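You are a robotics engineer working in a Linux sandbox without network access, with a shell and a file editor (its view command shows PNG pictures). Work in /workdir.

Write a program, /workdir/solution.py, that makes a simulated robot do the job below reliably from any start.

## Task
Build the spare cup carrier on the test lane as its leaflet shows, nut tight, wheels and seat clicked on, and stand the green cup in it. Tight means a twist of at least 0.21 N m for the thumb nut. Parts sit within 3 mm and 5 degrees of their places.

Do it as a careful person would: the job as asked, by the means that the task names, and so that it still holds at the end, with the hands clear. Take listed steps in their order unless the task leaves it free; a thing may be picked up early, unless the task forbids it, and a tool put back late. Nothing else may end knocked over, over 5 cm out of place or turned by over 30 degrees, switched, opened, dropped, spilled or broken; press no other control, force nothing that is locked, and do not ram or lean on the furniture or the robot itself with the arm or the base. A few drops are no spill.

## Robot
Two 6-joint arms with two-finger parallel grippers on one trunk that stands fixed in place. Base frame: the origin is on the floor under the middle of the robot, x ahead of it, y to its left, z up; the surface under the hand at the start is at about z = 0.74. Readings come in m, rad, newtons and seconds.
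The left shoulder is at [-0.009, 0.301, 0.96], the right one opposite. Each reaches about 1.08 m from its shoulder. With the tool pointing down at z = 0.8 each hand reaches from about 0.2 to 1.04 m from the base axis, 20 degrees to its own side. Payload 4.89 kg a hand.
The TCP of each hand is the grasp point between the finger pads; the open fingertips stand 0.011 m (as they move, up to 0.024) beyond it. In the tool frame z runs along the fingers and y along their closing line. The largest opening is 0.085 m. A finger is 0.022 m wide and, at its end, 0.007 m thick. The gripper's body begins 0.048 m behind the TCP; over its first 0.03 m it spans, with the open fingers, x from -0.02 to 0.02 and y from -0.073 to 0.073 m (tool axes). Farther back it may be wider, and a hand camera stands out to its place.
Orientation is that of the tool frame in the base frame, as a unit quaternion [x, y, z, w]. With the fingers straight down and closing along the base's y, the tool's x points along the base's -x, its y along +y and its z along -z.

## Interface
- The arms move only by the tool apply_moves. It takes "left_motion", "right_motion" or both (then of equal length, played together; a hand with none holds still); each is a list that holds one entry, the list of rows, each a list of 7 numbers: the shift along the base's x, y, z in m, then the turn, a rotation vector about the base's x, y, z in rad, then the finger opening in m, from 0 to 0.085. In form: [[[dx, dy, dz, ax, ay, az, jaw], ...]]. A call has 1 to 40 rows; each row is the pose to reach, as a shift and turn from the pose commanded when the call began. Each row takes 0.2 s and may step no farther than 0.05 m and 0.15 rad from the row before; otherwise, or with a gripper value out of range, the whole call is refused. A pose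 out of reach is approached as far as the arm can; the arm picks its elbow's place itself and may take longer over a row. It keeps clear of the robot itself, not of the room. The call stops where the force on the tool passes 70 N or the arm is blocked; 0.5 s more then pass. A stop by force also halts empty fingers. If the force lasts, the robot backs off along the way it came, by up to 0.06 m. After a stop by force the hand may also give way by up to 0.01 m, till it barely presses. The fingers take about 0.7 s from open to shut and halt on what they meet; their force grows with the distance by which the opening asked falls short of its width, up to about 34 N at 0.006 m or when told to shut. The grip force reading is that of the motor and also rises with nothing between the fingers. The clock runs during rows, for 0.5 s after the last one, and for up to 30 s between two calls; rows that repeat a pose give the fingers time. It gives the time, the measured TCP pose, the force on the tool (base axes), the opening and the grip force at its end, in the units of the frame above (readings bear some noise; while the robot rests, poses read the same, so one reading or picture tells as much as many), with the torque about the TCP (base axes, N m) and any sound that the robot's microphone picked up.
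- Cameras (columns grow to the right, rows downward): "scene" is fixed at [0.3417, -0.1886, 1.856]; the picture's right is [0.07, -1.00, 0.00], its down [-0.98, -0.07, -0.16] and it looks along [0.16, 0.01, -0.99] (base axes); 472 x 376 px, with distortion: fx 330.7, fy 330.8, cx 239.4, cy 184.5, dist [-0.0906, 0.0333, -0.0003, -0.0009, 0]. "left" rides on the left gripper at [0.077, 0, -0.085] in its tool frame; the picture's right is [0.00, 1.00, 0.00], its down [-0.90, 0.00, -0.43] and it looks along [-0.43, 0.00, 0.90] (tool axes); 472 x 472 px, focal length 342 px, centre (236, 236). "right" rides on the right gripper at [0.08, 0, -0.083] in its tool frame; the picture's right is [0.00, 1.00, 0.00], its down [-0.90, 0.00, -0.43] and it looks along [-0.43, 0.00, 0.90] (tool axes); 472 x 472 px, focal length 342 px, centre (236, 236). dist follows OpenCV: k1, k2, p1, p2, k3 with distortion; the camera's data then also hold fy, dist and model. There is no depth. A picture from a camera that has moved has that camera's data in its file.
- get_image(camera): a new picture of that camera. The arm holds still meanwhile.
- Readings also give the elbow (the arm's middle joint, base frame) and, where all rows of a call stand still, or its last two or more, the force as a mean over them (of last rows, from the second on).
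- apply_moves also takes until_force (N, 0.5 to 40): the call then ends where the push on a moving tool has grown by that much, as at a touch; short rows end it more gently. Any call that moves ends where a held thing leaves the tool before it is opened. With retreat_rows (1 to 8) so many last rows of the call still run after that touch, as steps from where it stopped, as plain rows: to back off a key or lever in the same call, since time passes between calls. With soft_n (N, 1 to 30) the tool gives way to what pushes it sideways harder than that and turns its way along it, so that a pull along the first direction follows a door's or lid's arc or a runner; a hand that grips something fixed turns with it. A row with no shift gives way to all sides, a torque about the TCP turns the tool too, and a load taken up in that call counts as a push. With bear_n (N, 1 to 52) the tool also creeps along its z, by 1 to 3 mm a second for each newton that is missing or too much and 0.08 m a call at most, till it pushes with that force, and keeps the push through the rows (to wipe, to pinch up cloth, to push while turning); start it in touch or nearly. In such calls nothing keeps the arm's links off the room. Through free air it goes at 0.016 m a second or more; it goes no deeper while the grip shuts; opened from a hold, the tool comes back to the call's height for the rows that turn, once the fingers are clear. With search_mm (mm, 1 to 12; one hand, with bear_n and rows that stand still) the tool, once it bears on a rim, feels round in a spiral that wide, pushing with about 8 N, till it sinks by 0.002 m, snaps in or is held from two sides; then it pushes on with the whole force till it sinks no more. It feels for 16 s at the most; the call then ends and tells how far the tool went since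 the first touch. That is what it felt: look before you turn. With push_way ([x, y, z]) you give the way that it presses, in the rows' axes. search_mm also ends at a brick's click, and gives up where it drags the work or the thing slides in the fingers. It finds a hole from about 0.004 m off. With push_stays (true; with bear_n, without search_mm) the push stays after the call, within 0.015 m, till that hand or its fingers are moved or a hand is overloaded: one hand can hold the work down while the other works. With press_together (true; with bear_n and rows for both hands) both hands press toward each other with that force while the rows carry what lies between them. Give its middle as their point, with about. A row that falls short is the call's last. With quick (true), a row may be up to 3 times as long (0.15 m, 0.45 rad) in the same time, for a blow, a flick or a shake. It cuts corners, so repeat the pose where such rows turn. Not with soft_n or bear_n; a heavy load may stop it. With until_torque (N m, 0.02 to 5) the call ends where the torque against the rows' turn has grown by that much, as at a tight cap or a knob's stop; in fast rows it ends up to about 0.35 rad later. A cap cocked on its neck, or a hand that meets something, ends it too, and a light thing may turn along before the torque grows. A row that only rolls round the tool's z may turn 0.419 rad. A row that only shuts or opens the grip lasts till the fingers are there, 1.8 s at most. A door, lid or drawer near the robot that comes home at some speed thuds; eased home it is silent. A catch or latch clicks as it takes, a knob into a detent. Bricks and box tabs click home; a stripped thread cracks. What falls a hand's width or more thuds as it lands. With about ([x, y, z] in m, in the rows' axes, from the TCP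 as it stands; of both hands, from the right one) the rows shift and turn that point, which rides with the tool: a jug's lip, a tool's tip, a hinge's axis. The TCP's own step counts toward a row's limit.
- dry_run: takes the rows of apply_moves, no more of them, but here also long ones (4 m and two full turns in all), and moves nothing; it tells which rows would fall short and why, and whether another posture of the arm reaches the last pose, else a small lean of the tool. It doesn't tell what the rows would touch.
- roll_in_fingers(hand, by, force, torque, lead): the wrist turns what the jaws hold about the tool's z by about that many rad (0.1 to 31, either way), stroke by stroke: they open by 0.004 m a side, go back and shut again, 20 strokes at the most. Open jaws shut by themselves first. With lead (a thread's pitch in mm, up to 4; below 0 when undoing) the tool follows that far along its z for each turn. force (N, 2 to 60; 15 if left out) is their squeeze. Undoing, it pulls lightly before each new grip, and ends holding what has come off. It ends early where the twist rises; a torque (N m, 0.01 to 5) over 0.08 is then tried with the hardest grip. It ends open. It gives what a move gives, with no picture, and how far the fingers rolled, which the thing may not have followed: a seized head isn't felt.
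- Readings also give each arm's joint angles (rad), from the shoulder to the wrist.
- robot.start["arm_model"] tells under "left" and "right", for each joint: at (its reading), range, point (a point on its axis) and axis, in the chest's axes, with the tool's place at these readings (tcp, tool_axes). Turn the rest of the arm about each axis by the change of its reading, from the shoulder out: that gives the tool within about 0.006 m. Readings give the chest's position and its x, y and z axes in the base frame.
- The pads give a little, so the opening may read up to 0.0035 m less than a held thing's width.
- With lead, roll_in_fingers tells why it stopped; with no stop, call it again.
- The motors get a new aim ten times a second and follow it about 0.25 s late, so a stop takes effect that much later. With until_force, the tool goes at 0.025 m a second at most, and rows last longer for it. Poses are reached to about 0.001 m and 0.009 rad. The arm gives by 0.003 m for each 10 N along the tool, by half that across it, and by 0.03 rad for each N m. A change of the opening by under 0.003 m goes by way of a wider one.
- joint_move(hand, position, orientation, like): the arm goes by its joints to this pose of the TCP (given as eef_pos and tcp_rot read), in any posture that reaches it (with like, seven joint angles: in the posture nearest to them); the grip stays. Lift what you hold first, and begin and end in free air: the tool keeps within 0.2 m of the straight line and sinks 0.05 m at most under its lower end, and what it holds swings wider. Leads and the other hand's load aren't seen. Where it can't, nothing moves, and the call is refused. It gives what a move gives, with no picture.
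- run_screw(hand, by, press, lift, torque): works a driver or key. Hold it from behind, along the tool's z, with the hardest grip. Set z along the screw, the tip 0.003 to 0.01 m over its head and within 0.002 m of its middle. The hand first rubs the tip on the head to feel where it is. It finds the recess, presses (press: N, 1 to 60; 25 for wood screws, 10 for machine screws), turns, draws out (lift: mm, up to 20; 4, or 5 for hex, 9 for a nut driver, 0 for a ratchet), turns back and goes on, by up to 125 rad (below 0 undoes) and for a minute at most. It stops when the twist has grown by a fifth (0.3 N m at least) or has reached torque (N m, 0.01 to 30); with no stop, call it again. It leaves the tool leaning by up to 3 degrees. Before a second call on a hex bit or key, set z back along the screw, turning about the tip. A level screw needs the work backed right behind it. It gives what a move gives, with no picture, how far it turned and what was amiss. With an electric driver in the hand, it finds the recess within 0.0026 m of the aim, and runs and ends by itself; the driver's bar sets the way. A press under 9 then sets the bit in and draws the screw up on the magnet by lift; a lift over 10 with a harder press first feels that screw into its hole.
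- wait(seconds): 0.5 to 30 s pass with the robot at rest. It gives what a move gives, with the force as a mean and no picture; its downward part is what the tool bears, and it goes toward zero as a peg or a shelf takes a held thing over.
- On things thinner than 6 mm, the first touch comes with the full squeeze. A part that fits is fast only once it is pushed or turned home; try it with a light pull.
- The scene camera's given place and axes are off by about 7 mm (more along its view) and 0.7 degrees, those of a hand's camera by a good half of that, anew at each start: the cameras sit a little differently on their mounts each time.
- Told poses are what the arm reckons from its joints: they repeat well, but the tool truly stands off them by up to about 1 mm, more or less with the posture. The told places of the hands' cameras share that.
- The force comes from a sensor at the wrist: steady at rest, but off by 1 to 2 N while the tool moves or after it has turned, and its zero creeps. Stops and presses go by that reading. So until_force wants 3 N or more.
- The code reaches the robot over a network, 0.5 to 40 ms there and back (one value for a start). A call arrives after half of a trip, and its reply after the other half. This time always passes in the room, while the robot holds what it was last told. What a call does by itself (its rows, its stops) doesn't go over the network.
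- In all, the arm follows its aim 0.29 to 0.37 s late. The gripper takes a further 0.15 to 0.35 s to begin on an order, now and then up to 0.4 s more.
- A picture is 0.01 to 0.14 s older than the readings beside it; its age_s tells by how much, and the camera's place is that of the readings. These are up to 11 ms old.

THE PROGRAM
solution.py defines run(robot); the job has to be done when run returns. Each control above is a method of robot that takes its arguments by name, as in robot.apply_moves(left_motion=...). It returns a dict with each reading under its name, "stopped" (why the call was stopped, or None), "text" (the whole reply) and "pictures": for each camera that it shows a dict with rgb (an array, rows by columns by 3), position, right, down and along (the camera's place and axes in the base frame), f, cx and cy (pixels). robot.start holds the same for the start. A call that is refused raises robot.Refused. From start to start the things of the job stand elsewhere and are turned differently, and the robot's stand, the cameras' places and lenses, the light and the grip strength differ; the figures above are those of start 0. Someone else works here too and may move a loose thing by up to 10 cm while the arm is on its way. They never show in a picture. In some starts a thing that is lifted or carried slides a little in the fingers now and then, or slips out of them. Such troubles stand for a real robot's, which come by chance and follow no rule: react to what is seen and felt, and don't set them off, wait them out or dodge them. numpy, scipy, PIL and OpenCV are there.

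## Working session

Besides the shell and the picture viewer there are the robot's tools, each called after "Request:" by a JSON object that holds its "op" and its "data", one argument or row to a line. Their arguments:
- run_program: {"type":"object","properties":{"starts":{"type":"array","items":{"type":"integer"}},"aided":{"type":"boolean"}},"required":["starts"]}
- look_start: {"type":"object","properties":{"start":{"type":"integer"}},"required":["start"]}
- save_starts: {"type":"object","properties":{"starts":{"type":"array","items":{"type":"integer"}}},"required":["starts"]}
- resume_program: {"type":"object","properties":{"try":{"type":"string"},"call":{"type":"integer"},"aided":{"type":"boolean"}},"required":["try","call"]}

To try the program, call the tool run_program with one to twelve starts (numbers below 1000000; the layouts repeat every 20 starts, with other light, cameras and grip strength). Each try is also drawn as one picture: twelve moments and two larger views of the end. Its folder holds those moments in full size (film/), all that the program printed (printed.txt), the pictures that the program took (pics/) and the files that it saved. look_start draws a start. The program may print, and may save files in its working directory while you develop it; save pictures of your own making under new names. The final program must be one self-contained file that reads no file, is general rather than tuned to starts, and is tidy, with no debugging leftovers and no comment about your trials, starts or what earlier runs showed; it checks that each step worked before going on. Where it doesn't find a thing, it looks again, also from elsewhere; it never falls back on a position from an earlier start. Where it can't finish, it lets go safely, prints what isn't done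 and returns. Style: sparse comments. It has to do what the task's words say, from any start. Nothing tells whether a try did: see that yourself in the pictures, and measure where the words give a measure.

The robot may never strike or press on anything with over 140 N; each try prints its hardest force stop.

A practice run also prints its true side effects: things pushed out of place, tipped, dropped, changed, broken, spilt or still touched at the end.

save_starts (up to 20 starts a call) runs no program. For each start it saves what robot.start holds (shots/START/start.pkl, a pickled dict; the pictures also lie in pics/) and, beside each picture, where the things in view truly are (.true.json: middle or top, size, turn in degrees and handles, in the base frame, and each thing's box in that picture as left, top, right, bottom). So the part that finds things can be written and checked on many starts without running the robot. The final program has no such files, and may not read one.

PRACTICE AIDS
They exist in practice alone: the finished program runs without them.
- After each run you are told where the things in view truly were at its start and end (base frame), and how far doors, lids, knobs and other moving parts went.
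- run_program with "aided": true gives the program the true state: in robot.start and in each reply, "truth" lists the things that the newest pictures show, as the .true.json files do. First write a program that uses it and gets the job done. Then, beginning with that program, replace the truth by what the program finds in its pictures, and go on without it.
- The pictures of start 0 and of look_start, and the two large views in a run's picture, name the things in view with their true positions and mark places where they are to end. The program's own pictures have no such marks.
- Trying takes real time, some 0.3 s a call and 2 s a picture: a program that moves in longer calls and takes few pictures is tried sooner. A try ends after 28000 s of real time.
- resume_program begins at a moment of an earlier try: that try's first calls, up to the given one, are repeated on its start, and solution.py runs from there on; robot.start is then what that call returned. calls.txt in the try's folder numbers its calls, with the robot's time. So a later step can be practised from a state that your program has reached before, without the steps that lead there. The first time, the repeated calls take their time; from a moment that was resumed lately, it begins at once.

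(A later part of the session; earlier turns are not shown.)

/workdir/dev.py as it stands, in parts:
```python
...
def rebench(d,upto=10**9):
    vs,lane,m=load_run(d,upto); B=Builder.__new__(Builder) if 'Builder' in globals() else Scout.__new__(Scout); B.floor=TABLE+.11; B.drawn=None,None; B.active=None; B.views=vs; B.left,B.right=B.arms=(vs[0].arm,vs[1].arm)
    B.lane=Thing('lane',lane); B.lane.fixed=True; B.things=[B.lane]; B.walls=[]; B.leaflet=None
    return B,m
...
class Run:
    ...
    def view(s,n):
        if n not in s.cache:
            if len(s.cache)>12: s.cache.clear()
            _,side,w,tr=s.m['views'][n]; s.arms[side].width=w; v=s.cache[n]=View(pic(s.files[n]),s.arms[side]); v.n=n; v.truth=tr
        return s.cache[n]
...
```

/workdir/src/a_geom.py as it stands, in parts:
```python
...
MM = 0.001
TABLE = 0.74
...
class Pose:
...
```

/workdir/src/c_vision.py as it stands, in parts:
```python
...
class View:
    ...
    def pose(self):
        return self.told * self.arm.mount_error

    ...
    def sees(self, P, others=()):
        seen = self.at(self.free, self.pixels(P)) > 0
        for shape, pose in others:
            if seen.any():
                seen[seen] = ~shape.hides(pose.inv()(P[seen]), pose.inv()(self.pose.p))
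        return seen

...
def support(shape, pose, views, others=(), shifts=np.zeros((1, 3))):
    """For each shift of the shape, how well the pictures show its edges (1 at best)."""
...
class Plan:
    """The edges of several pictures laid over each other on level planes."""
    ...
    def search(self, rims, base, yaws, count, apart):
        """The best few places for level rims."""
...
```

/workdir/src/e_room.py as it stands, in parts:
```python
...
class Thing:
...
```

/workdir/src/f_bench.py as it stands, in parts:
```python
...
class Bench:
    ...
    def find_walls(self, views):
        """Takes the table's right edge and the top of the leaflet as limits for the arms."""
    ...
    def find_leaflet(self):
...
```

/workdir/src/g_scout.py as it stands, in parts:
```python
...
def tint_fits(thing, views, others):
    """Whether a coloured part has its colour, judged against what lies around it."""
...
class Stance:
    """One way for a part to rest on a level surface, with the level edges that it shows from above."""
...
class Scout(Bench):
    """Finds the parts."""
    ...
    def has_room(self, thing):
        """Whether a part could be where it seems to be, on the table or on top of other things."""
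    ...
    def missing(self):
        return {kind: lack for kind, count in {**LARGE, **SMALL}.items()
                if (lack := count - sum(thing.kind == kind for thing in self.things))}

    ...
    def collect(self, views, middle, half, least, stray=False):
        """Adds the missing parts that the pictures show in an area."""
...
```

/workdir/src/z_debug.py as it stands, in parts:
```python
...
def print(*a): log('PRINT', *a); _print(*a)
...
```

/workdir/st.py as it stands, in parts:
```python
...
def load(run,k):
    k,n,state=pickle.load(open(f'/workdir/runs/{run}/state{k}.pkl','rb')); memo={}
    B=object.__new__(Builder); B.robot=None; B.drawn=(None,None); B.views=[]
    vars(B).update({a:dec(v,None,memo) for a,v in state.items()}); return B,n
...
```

```bash
cd /workdir && cat s.sh st.py dev.py full.py crop.py; ls runs | tail -8; ls runs/026_start32; cat runs/026_start32/log.txt | cut -c1-250 | head -30; tail -5 runs/026_start32/log.txt | cut -c1-250
```

```text
#!/bin/bash
python3 sum.py "$@" | sed 's/; the commanded pose is now the measured one//; s/apply_moves stopped in//' | grep -v "did not get through" | grep -v " short " | cut -c1-${W:-165}
import pickle, numpy as np
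from solution import *
import solution as S
def load(run,k):
    k,n,state=pickle.load(open(f'/workdir/runs/{run}/state{k}.pkl','rb')); memo={}
    B=object.__new__(Builder); B.robot=None; B.drawn=(None,None); B.views=[]
    vars(B).update({a:dec(v,None,memo) for a,v in state.items()}); return B,n
from builtins import print
import glob,json,pickle,sys,time
for f in sorted(glob.glob('/workdir/src/[a-y]_*.py')): exec(compile(open(f).read(),f,'exec'))
from PIL import Image
np.set_printoptions(precision=4,suppress=True,linewidth=170)
class FakeArm:
    offset=np.zeros(3)
    def rebase(s,o): s.offset=o
    def __init__(s,start,side,err=None):
        p=start['pictures'][side]
        tool=Pose(start[side+'_eef_pos'],Rotation.from_quat(start[side+'_tcp_rot']).as_matrix())
        s.mount=tool.inv()*Pose(p['position'],Rotation.from_matrix(np.array([p['right'],p['down'],p['along']]).T).as_matrix())
        s.mount_error=Pose([0,0,0]) if err is None else Pose(np.array(err[:3])*MM,turn(np.array(err[3:])*MM)); s.calibrated=err is not None; s.width=0.085
def pic(path):
    p=json.load(open(path.replace('.png','.json'))); p['rgb']=np.array(Image.open(path).convert('RGB')); return p
def shot(i): return pickle.load(open(f'/workdir/shots/{i%20}/start.pkl','rb'))
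def truth(i): return json.load(open(f'/workdir/shots/{i%20}/pics/000_scene.true.json'))['things']
def draw(v,items=(),gamma=0.6,k=1,crop=None,N=472,mask=True):
    im=(255*(v.rgb/255.)**gamma).astype('uint8')
    if mask:
        e=(cv2.dilate(v.free,np.ones((3,3),'uint8'))!=v.free); im[e]=(0,255,255)
    A=np.array([[k,0,0],[0,k,0]],float)
    if crop is not None:
        uv=v.pixels(crop[1](np.vstack([p for p,_ in crop[0].rims]))).clip(0,472)
        m=(uv.max(0)+uv.min(0))/2; hs=(uv.max(0)-uv.min(0)).max()/2+14; k=N/2/hs
        A=np.array([[k,0,N/2-k*m[0]],[0,k,N/2-k*m[1]]])
    else: N=int(472*k)
    im=cv2.warpAffine(im,A,(N,N),flags=cv2.INTER_CUBIC)
    for j,(sh,ps) in enumerate(items):
        _,uv,_=v.edges(sh,ps)
        for u in uv@A[:,:2].T+A[:,2]: cv2.circle(im,tuple((u*16).astype(int).tolist()),13,[(255,0,0),(0,255,0),(255,255,0)][j%3 if crop is not None else 0],-1,cv2.LINE_AA,4)
    return im
def sheet(ims,cols,out='/workdir/m1.png',labels=None):
    ims=[np.ascontiguousarray(i) for i in ims]
    if labels:
        for i,l in zip(ims,labels): cv2.putText(i,str(l),(3,13),0,0.45,(255,255,0),1,cv2.LINE_AA)
    ims=ims+[ims[0]*0]*(-len(ims)%cols)
    Image.fromarray(np.vstack([np.hstack(ims[i:i+cols]) for i in range(0,len(ims),cols)])).save(out)
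NAMES={'belt clamp':'clamp','carrier sled':'sled','drum seal':'seal','carrier drum':'drum','ballast weight':'weight','sensor slug':'slug','test cup':'cup','guide wheel':'wheel','thumb nut':'nut','cup seat':'seat'}
def load_run(d,upto=10**9,pick=None):
    m=pickle.load(open(d+'/meta.pkl','rb')); arms={}
    for side,(p,R,ep,eR,*o) in m['arms'].items():
        a=FakeArm.__new__(FakeArm); a.mount=Pose(p,R); a.mount_error=Pose(ep,eR); a.calibrated=True; a.side=side; a.load=None; a.offset=o[0] if o else np.zeros(3); arms[side]=a
    vs=[]
    files=[f for f in sorted(glob.glob(d+'/pics/*.png'),key=lambda f:(int(f.split('/')[-1].split('_')[0]),f)) if 'scene' not in f]
    for n,((_,side,w,tr),f) in enumerate(zip(m['views'],files)):
        if n>upto or (pick is not None and n not in pick): continue
        arms[side].width=w; v=View(pic(f),arms[side]); v.n=n; v.truth=tr; vs.append(v)
    return vs,Pose(*m['lane']),m
def true_pose(t): return Pose([*t['centre'][:2],TABLE+0.01*(t['name']=='drum seal')],spin(np.radians(t['yaw'])))

def rebench(d,upto=10**9):
    vs,lane,m=load_run(d,upto); B=Builder.__new__(Builder) if 'Builder' in globals() else Scout.__new__(Scout); B.floor=TABLE+.11; B.drawn=None,None; B.active=None; B.views=vs; B.left,B.right=B.arms=(vs[0].arm,vs[1].arm)
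    B.lane=Thing('lane',lane); B.lane.fixed=True; B.things=[B.lane]; B.walls=[]; B.leaflet=None
    return B,m
def recal(B):
    for a in B.arms: a.calibrated=False; a.mount_error=Pose([0,0,0]); a.offset=np.zeros(3)
    for a in B.arms: B.adjust(a,[v for v in B.views[2:] if v.arm is a][:8])
class Run:
    def __init__(s,d):
        s.d=d; s.m=m=pickle.load(open(d+'/meta.pkl','rb')); s.arms={}; s.cache={}
        for side,(p,R,ep,eR,o) in m['arms'].items():
            a=FakeArm.__new__(FakeArm); a.mount=Pose(p,R); a.mount_error=Pose(ep,eR); a.calibrated=True; a.side=side; a.offset=o; a.load=None; s.arms[side]=a
        s.files=[f for f in sorted(glob.glob(d+'/pics/*.png'),key=lambda f:(int(f.split('/')[-1].split('_')[0]),f)) if 'scene' not in f]
        s.lane=Pose(*m['lane'])
        s.recs=[(tag,kind,ns,Pose(*p),[(k,Pose(*q)) for k,q in oth]) for tag,kind,ns,p,oth in m['recs']]
    def view(s,n):
        if n not in s.cache:
            if len(s.cache)>12: s.cache.clear()
            _,side,w,tr=s.m['views'][n]; s.arms[side].width=w; v=s.cache[n]=View(pic(s.files[n]),s.arms[side]); v.n=n; v.truth=tr
        return s.cache[n]
def near(kind,pose,oth): return [(SHAPES[k],q) for k,q in oth if k!='rest' and norm(q.p-pose.p)<SHAPES[k].reach+SHAPES[kind].reach+0.08]
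_vi=View.__init__
def _vinit(s,p,a): _vi(s,p,a); s.rgb=np.asarray(p['rgb'])[...,:3]
View.__init__=_vinit
from dev import *
# full.py run:view ...
ims=[];lab=[];runs={}
for a in sys.argv[1:]:
    r,n=a.split(':'); R=runs.setdefault(r,Run('runs/'+r)); v=R.view(int(n)); rs=[x for x in R.recs if int(n) in x[2]]
    ims.append(cv2.resize(draw(v,[(SHAPES[rs[-1][1]],rs[-1][3])] if rs else []),(400,400),interpolation=cv2.INTER_AREA)); lab.append(r[-2:]+' '+n)
sheet(ims,min(len(ims),3),labels=lab)
from dev import *
# crop.py run:view:x,y,z[:halfwidth_mm] ...
ims=[];lab=[];runs={}
for a in sys.argv[1:]:
    r,n,p,*h=a.split(':'); R=runs.setdefault(r,Run('runs/'+r)); v=R.view(int(n)); P=np.array(list(map(float,p.split(','))))*MM
    hs=(float(h[0]) if h else 22)*MM*v.f/norm(P-v.pose.p); m=v.pixels(P); N=250; k=N/2/hs
    im=cv2.warpAffine((255*(v.rgb/255.)**0.7).astype('uint8'),np.array([[k,0,N/2-k*m[0]],[0,k,N/2-k*m[1]]]),(N,N),flags=cv2.INTER_CUBIC)
    ims.append(im); lab.append(r[-2:]+' '+n)
sheet(ims,min(len(ims),5),labels=lab)
025_start34
025_start35
026_start21
026_start31
026_start32
026_start33
026_start35
026_start36
calls.txt
film
film.png
log.txt
meta.pkl
pics
printed.txt
solution.py
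state0.pkl
state1.pkl
state10.pkl
state11.pkl
state12.pkl
state2.pkl
state3.pkl
state4.pkl
state5.pkl
state6.pkl
state7.pkl
state8.pkl
state9.pkl
[82 p37 204s] STEP clamp
[85 p38 211s]    TRUTH slug  [ 687. -406.  753.] tilt 0 off [ 50.1 111.2   0. ] in tool [691. -47. 873.]
[87 p39 212s]   measure lane [0.61 0.68] rise -0.2 d [-0.09  0.13  0.  ] rot [ 0.11 -0.01 -0.01] lane [0. 0. 0.] 0.0
[87 p39 212s] pick clamp right lean 0 cost 0.08 [ 632. -396.  740.]
[91 p41 217s]   measure clamp [0.63] rise 0.0 d [-0.39 -0.51  0.  ] rot [ 0.   -0.    0.39] lane [-306.82   48.68    0.59] 8.1
[93 p42 218s]   measure clamp [0.63 0.59] rise -0.6 d [-0.01  0.03  0.  ] rot [ 0.   -0.02 -0.08] lane [-306.79   48.69    0.59] 8.0
[99 p43 229s]   hold clamp 0.61 d [-2.54 -1.1   0.  ] rot [ 0.2  -0.25  0.38] w 26.0/26.0 true [ 1.9  0.8 -0.1] tilt 0
[101 p43 233s]   lower gap 7.3 touch true [ 1.4  1.  -0.3] tilt 0
[102 p43 236s]   PRESS 12 4 d [-0.74  0.04  7.3 ] gap 0.0 3s true [ 1.1  1.  -0.6] tilt 0 F [ 0.  -0.2  1.5]
[108 p45 242s]   measure clamp [0.63 0.6 ] rise -0.8 d [ 0.06 -0.99  0.  ] rot [-0.01  0.01 -0.07] lane [-0.96 -0.07 14.4 ] -0.1
[108 p45 242s] STEP sled
[112 p47 248s]   measure clamp [0.64 0.6 ] rise -1.2 d [-0.19  0.12  0.  ] rot [ 0.01 -0.    0.08] lane [-0.84  0.11 14.4 ] 0.0
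[112 p47 248s] pick sled right lean 0 cost 0.04 [652. 196. 740.]
[116 p49 252s]   measure sled [0.5] rise -0.6 d [-1.18 -0.32  0.  ] rot [-0.03  0.01 -0.34] lane [285.43  34.98  -0.53] -9.1
[118 p50 255s]   measure sled [0.49 0.52] rise -0.3 d [ 0.09 -0.18  0.  ] rot [-0.04  0.   -0.05] lane [285.26  34.89  -0.53] -9.1
[124 p51 266s]   hold sled 0.51 d [ 0.21 -0.91 -0.  ] rot [-0.22  0.1  -0.18] w 16.0/16.0 true [ 0.7 -0.3  0.1] tilt 0
[126 p51 274s]   lower gap -0.4 touch true [ 1.2 -0.6 -0.4] tilt 0
[132 p53 281s]   measure sled [0.46 0.47] rise 0.1 d [ 0.28 -0.18  0.  ] rot [-0.06 -0.04 -0.15] lane [-1.   -0.17 24.5 ] -0.1
[132 p53 281s] STEP wheel
[136 p55 285s]   measure sled [0.47 0.51] rise 0.3 d [0.04 0.17 0.  ] rot [-0.06 -0.01 -0.07] lane [-0.83 -0.21 24.5 ] -0.2
[136 p55 285s] pick wheel right lean 0 cost 0.25 [ 690. -325.  740.]
[140 p57 290s]   measure wheel [0.72] rise 0.0 d [ 0.89 -0.49  0.  ] rot [-0.  0.  0.] lane [-235.91  -10.51    0.44] 
[142 p58 292s]   measure wheel [0.75 0.52] rise -1.2 d [-0.22  0.57  0.  ] rot [-0.  0. -0.] lane [-235.34  -10.29    0.44] 
[148 p59 301s]   hold wheel 0.59 d [-0.01 -0.62  0.  ] rot [0.01 0.03 0.  ] w 22.0/22.0 true [ 1.9  0.1 -0.2] tilt 0
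[150 p59 305s]    !! heard: snap
[150 p59 305s]   lower gap 0.2 touch true [ 1.4  0.1 -0.4] tilt 0
[152 p59 308s] STEP wheel
[156 p61 313s]   measure sled [0.46 0.51] rise 0.1 d [-0.62 -0.52  0.  ] rot [ 0.02  0.02 -0.48] lane [-1.36  0.4  24.5 ] -0.7
[156 p61 313s] pick wheel right lean 0 cost 0.25 [ 495. -265.  740.]
[160 p63 317s]   measure wheel [0.63] rise -0.1 d [-0.96 -0.18  0.  ] rot [ 0. -0.  0.] lane [-177.31  187.43    0.37] 
[370 p124 806s]   PRESS 12 4 d [-4.38  0.49  5.1 ] gap -0.1 2s true [-1.1  1.1 -0.3] tilt 1 F [-0.8 -0.4  1.4]
[376 p126 811s]   measure slug [0.76 0.5 ] rise -0.0 d [0.91 1.45 0.  ] rot [ 0.  0. -0.] lane [-1.11 37.38 40.41] 
[376 p126 811s] STEP slug
[376 p126 811s] PRINT stopped: there is no way to grip the slug
[378 p126 816s] PRINT not done: slug, seat, cup
```

View /workdir/start0/pics/000_scene.png

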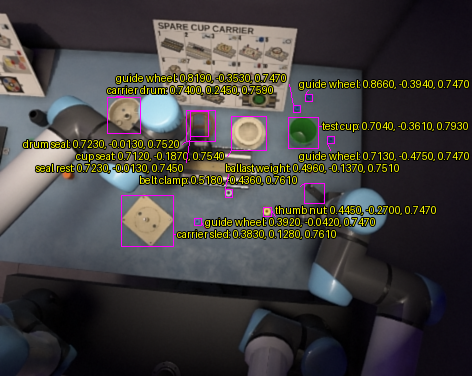

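```bash
cd /workdir && cat > t33.py <<'E'
from dev import *
d='runs/026_start32'
R=Run(d)
P=np.array([0.687,-0.406,0.74])
th=Thing('slug',Pose(P))
for n in range(0,38):
    v=R.view(n)
    s=v.sees(th.points).mean()
    if s>0.3:
        g=np.arange(-3,3.1,.5)*MM; sh=np.array(list(itertools.product(g,g,[0])))
        sc=support(th.shape,th.pose,[v],shifts=sh)
        print(n,v.arm.side,round(s,2),(v.pose.p*1000).round(),sc.max().round(2),(sh[sc.argmax()]*1000),tint_fits(th,[v],[]))
E
OMP_NUM_THREADS=1 python3 t33.py
```

```text
1 right 1.0 [ 380. -383. 1119.] 0.77 [ 1.5 -2.   0. ] True
5 left 0.5 [724. -12. 979.] 0.82 [0.  0.5 0. ] True
23 right 1.0 [ 847. -216. 1110.] 0.69 [1.  2.5 0. ] True
24 right 1.0 [ 886. -446. 1110.] 0.76 [3.  1.5 0. ] True
25 right 1.0 [ 706. -425. 1111.] 0.45 [0.5 0.  0. ] True
26 right 1.0 [ 516. -446. 1110.] 0.66 [ 2.5 -1.5  0. ] True
33 right 1.0 [ 611. -284. 1020.] 0.81 [-0.5  0.   0. ] True
34 right 1.0 [ 563. -207. 1005.] 0.8 [0. 0. 0.] True
35 right 1.0 [ 635. -399. 1006.] 0.74 [ 1.5 -1.   0. ] True
36 right 1.0 [ 700. -370.  953.] 0.56 [ 1.  -0.5  0. ] True
37 right 1.0 [ 618. -324.  954.] 0.58 [ 0.5 -0.5  0. ] True
```

```bash
cd /workdir && cat > t33.py <<'E'
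from dev import *
d='runs/026_start32'
B,m=rebench(d,27); B.headroom=0.1
print(len(B.views))
B.find_leaflet(); B.find_walls(B.views)
print(B.leaflet.pose.p,B.lane.pose.p,B.walls)
o=Scout.candidates
def c(s,*a):
    r=o(s,*a)
    for sc,t in r: print(t.kind,round(sc,2),(t.pose.p*1000).round(),s.has_room(t))
    return r
Scout.candidates=c
B.collect(B.views, B.lane.pose.p - [0, 0.03, 0], np.array([0.38, 0.51]), least=0.27)
print(B.missing())
plan=Plan(B.views,B.lane.pose.p[:2]-[0.38,0.54],B.lane.pose.p[:2]+[0.38,0.48],1.25*MM)
for sc,p in plan.search(Stance('slug').rims,TABLE,[0],40,0.015): print(round(sc,2),(p.p*1000).round(), B.has_room(Thing('slug',p)))
E
OMP_NUM_THREADS=1 python3 t33.py; python3 crop.py 026_start32:{1,23,24,25,26}:687,-406,755:60
```

```text
28
[ 0.9047 -0.092   0.7398] [ 0.6829 -0.0897  0.74  ] [(array([ 1.0589, -0.5897,  0.74  ]), array([-0.0087, -1.    , -0.0019])), (array([ 1.0598, -0.092 ,  1.0082]), array([ 1.    , -0.0087,  0.0002]))]
sled 0.6 [652. 196. 740.] True
drum 0.59 [815. 305. 740.] True
seal 0.56 [808.  25. 750.] True
cup 0.55 [ 870. -479.  740.] True
seat 0.5 [ 806. -230.  740.] True
seal 0.37 [809.  25. 740.] True
seal 0.3 [ 812. -230.  740.] True
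seal 0.29 [ 810. -236.  750.] True
seat 0.27 [809.  27. 740.] True
seal 0.27 [806.  38. 750.] True
seal 0.26 [802.  12. 750.] True
clamp 0.25 [1021. -600.  740.] False
seal 0.25 [811.  12. 740.] True
seal 0.24 [ 818. -242.  740.] True
clamp 0.23 [1012. -599.  740.] False
cup 0.22 [817. 287. 740.] True
cup 0.16 [ 817. -225.  740.] True
clamp 0.11 [ 318. -455.  740.] True
clamp 0.1 [320. 193. 740.] True
wheel 0.8 [524. -67. 740.] True
slug 0.69 [ 637. -517.  740.] True
weight 0.67 [ 548. -188.  740.] True
nut 0.66 [ 391. -430.  740.] True
wheel 0.6 [ 495. -265.  740.] True
weight 0.58 [ 602. -302.  740.] True
wheel 0.56 [ 690. -325.  740.] True
slug 0.5 [ 688. -406.  740.] True
wheel 0.49 [ 437. -371.  740.] True
weight 0.47 [ 391. -429.  740.] True
weight 0.13 [ 637. -517.  740.] True
nut 0.0 [ 495. -269.  740.] True
nut 0.0 [ 437. -372.  740.] True
nut 0.0 [ 601. -299.  740.] True
wheel 0.0 [ 393. -429.  740.] True
wheel 0.0 [ 602. -300.  740.] True
wheel 0.0 [ 639. -515.  740.] True
slug 0.0 [ 308. -489.  740.] True
slug 0.0 [1001. -305.  740.] True
slug 0.0 [ 551. -187.  740.] True
{'clamp': 1}
0.86 [1060. -192.  740.] False
0.56 [ 637. -517.  740.] False
0.54 [1060. -172.  740.] False
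0.44 [817. 302. 740.] False
0.42 [1062. -226.  740.] False
0.37 [ 308. -490.  740.] True
0.35 [ 688. -407.  740.] False
0.34 [849. 313. 740.] False
0.33 [653. 195. 740.] False
0.32 [1000. -306.  740.] True
0.32 [807. 328. 740.] False
0.31 [ 550. -187.  740.] False
0.3 [ 600. -302.  740.] False
0.29 [605. 259. 740.] False
0.29 [723.  15. 740.] False
0.28 [1024. -158.  740.] False
0.28 [1060. -300.  740.] True
0.28 [808. 263. 740.] False
0.27 [ 308. -101.  740.] True
0.27 [ 308. -502.  740.] True
0.27 [310. 228. 740.] True
0.27 [957. -57. 740.] False
0.27 [310. 152. 740.] True
0.26 [ 307. -332.  740.] True
0.26 [1062.  -68.  740.] False
0.26 [309. -67. 740.] True
0.26 [309.  -7. 740.] True
0.25 [312. 240. 740.] True
0.25 [308. -78. 740.] True
0.25 [310. 175. 740.] True
0.25 [309. -17. 740.] True
0.25 [310. 215. 740.] True
0.25 [1057. -587.  740.] True
0.25 [309. -30. 740.] True
0.25 [ 308. -116.  740.] True
0.25 [309. -38. 740.] True
0.25 [310. 204. 740.] True
0.25 [309. -87. 740.] True
0.24 [975.  67. 740.] False
0.24 [ 307. -310.  740.] True
```

View /workdir/m1.png

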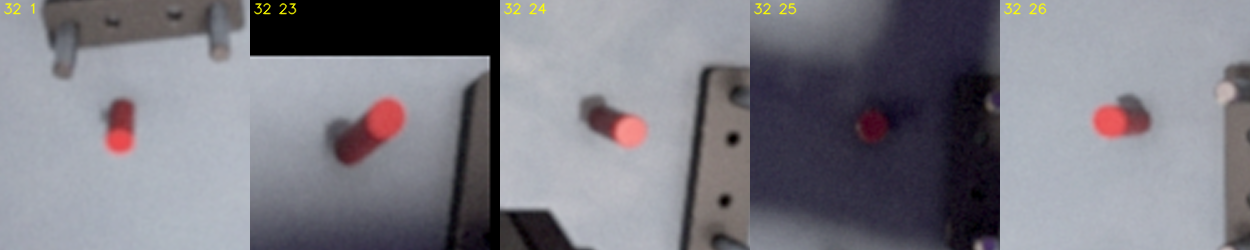

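```bash
cd /workdir && cat > t34.py <<'E'
from st import *
B,n=load('026_start32',0)
print(B.leaflet and (B.leaflet.pose.p,B.leaflet.pose.R),B.walls)
for t in B.things: print(t.kind,(t.pose.p*1000).round())
E
python3 t34.py; python3 - <<'E'
import pickle
m=pickle.load(open('/workdir/runs/026_start32/meta.pkl','rb'))
print([(i,v[0],v[1]) for i,v in enumerate(m['views'][:40])])
E
cat runs/026_start32/printed.txt | head -20
```

```text
(array([ 0.9 , -0.09,  0.74]), array([[ 0.5 , -0.  , -0.87],
       [ 0.  ,  1.  , -0.  ],
       [ 0.87,  0.  ,  0.5 ]])) [(array([ 1.06, -0.59,  0.74]), array([-0.01, -1.  , -0.  ])), (array([ 1.06, -0.09,  1.01]), array([ 1.  , -0.01, -0.  ]))]
lane [683. -90. 740.]
sled [652. 196. 740.]
drum [815. 305. 740.]
seal [808.  25. 750.]
rest [808.  25. 740.]
cup [ 870. -478.  740.]
seat [ 806. -230.  740.]
wheel [524. -67. 740.]
weight [ 549. -188.  740.]
slug [ 637. -517.  740.]
nut [ 391. -430.  740.]
wheel [ 495. -265.  740.]
weight [ 601. -302.  740.]
wheel [ 690. -325.  740.]
wheel [ 437. -371.  740.]
slug [1062. -192.  740.]
clamp [ 632. -396.  740.]
[(0, 0, 'left'), (1, 0, 'right'), (2, 3, 'left'), (3, 5, 'left'), (4, 7, 'left'), (5, 9, 'left'), (6, 11, 'left'), (7, 13, 'left'), (8, 15, 'left'), (9, 17, 'left'), (10, 19, 'left'), (11, 21, 'left'), (12, 23, 'left'), (13, 25, 'left'), (14, 28, 'right'), (15, 30, 'right'), (16, 32, 'right'), (17, 34, 'right'), (18, 36, 'right'), (19, 38, 'right'), (20, 40, 'right'), (21, 42, 'right'), (22, 44, 'right'), (23, 46, 'right'), (24, 48, 'right'), (25, 50, 'right'), (26, 52, 'right'), (27, 54, 'right'), (28, 56, 'right'), (29, 58, 'right'), (30, 60, 'right'), (31, 62, 'right'), (32, 64, 'right'), (33, 70, 'right'), (34, 74, 'right'), (35, 76, 'right'), (36, 80, 'right'), (37, 82, 'right'), (38, 85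, 'right'), (39, 87, 'right')]
stopped: there is no way to grip the slug
not done: slug, seat, cup
calls 378 sim 816 cpu 88 MB 589
```

```bash
cd /workdir && grep -n "STEP seal" runs/026_start21/log.txt; awk '/STEP seal/{f=1} f' runs/026_start21/log.txt | cut -c1-260 | head -50; cat t32.py; cat ed.py
```

```text
68:[208 p73 386s] STEP seal
[208 p73 386s] STEP seal
[212 p75 394s]   measure sled [0.5  0.48] rise -0.5 d [-0.86  0.42  0.  ] rot [-0.04  0.05 -0.32] lane [ 1.27  0.04 24.5 ] -0.3
[212 p75 394s] pick seal right lean 10 cost 0.41 [806. -91. 750.]
[215 p76 400s]   measure seal [0.77] rise -0.6 d [ 0.74 -0.06  0.  ] rot [-0.    0.01 -0.  ] lane [  50.91 -126.      9.5 ] 
[217 p77 401s]   measure seal [0.78 0.77] rise -1.0 d [-0.09  0.33  0.  ] rot [-0.02 -0.01  0.01] lane [  51.24 -125.9     9.49] 
[222 p77 412s]    !! apply_moves stopped in row 18 (right hand): the held thing left the tool; the commanded pose is now the measured one
[222 p77 412s]    !! heard: pop
[222 p77 412s] PRINT the right arm did not get through (stopped in row 18 (right hand): the held thing left the tool; the commanded pose is now the measured one)
[223 p77 413s] FIND seal [ 701. -164.  817.]
[225 p78 414s]    TRUTH seal unknown [778. -80. 772.] tilt 22 off  in tool [ 735. -133.  912.]
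[227 p79 418s]     candidates seal 0.22 [766. -83. 774.] tilt 3 askew room
[235 p83 432s]     candidates seal 0.47 [775. -82. 769.] tilt 12 askew room
[262 p94 481s]     candidates seal 0.26 [786. -72. 767.] tilt 4 askew room; seal 0.23 [787. -69. 772.] tilt 1 askew room
[426 p162 802s] PRINT stopped: not found: seal
[428 p162 804s] PRINT not done: seal, drum, nut, weight, weight, slug, slug, seat, cup
import t13
from t13 import *
def one(i):
    out=[]; rng=np.random.default_rng(i)
    for kind,mode in (('wheel','flip'),('nut','flip'),('slug','lie'),('weight','lie')):
        B=setup(i); step=next(s for s in STEPS if s.kind==kind)
        for s in STEPS[:STEPS.index(step)]:
            c=[t for t in B.things if t.kind==s.kind and not t.fixed]
            th=c[0] if c else Thing(s.kind,None)
            if not c: B.things.append(th)
            th.pose=s.place(B.part(s.holder)); th.fixed=True
        c=[t for t in B.things if t.kind==kind and not t.fixed]
        if not c: continue
        th=c[0]; th.pose=th.pose*th.shape.end_for_end if mode=='flip' else Pose(th.pose.p,spin(rng.uniform(0,7)))*Stance(kind,90).pose
        def desc(w): return f'{w.arm.side[0]}{180-np.degrees((w.start*w.grasp.pose).tilt):.0f}>{180-np.degrees((w.goal*w.grasp.pose).tilt):.0f}'
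        def put_in(step,way): out.append('in' if way.thing is th else 'OTHER'); way.thing.pose=way.goal; way.thing.fixed=True
        def shift(way): out.append(f'{way.thing.kind if way.thing is not th else ""}{desc(way)}({np.degrees(way.goal.tilt):.0f})'); way.thing.pose=way.goal; B.active=way.arm
        B.put_in,B.shift=put_in,shift; out.append('| '+kind); t0=time.time()
        try: B.install(step)
        except Failure as f: out.append('FAIL')
        out.append(f'{time.time()-t0:.0f}s')
    return f'{i} '+' '.join(out)
if __name__=='__main__':
    cv2.setNumThreads(1)
    with multiprocessing.Pool() as p:
        for l in p.imap(one,list(map(int,sys.argv[1:])) or range(20)): print(l,flush=True)
def sub(p,*pairs):
    s=open(p).read()
    for a,b in pairs:
        assert s.count(a)==1,(p,a,s.count(a)); s=s.replace(a,b)
    open(p,'w').write(s)
```

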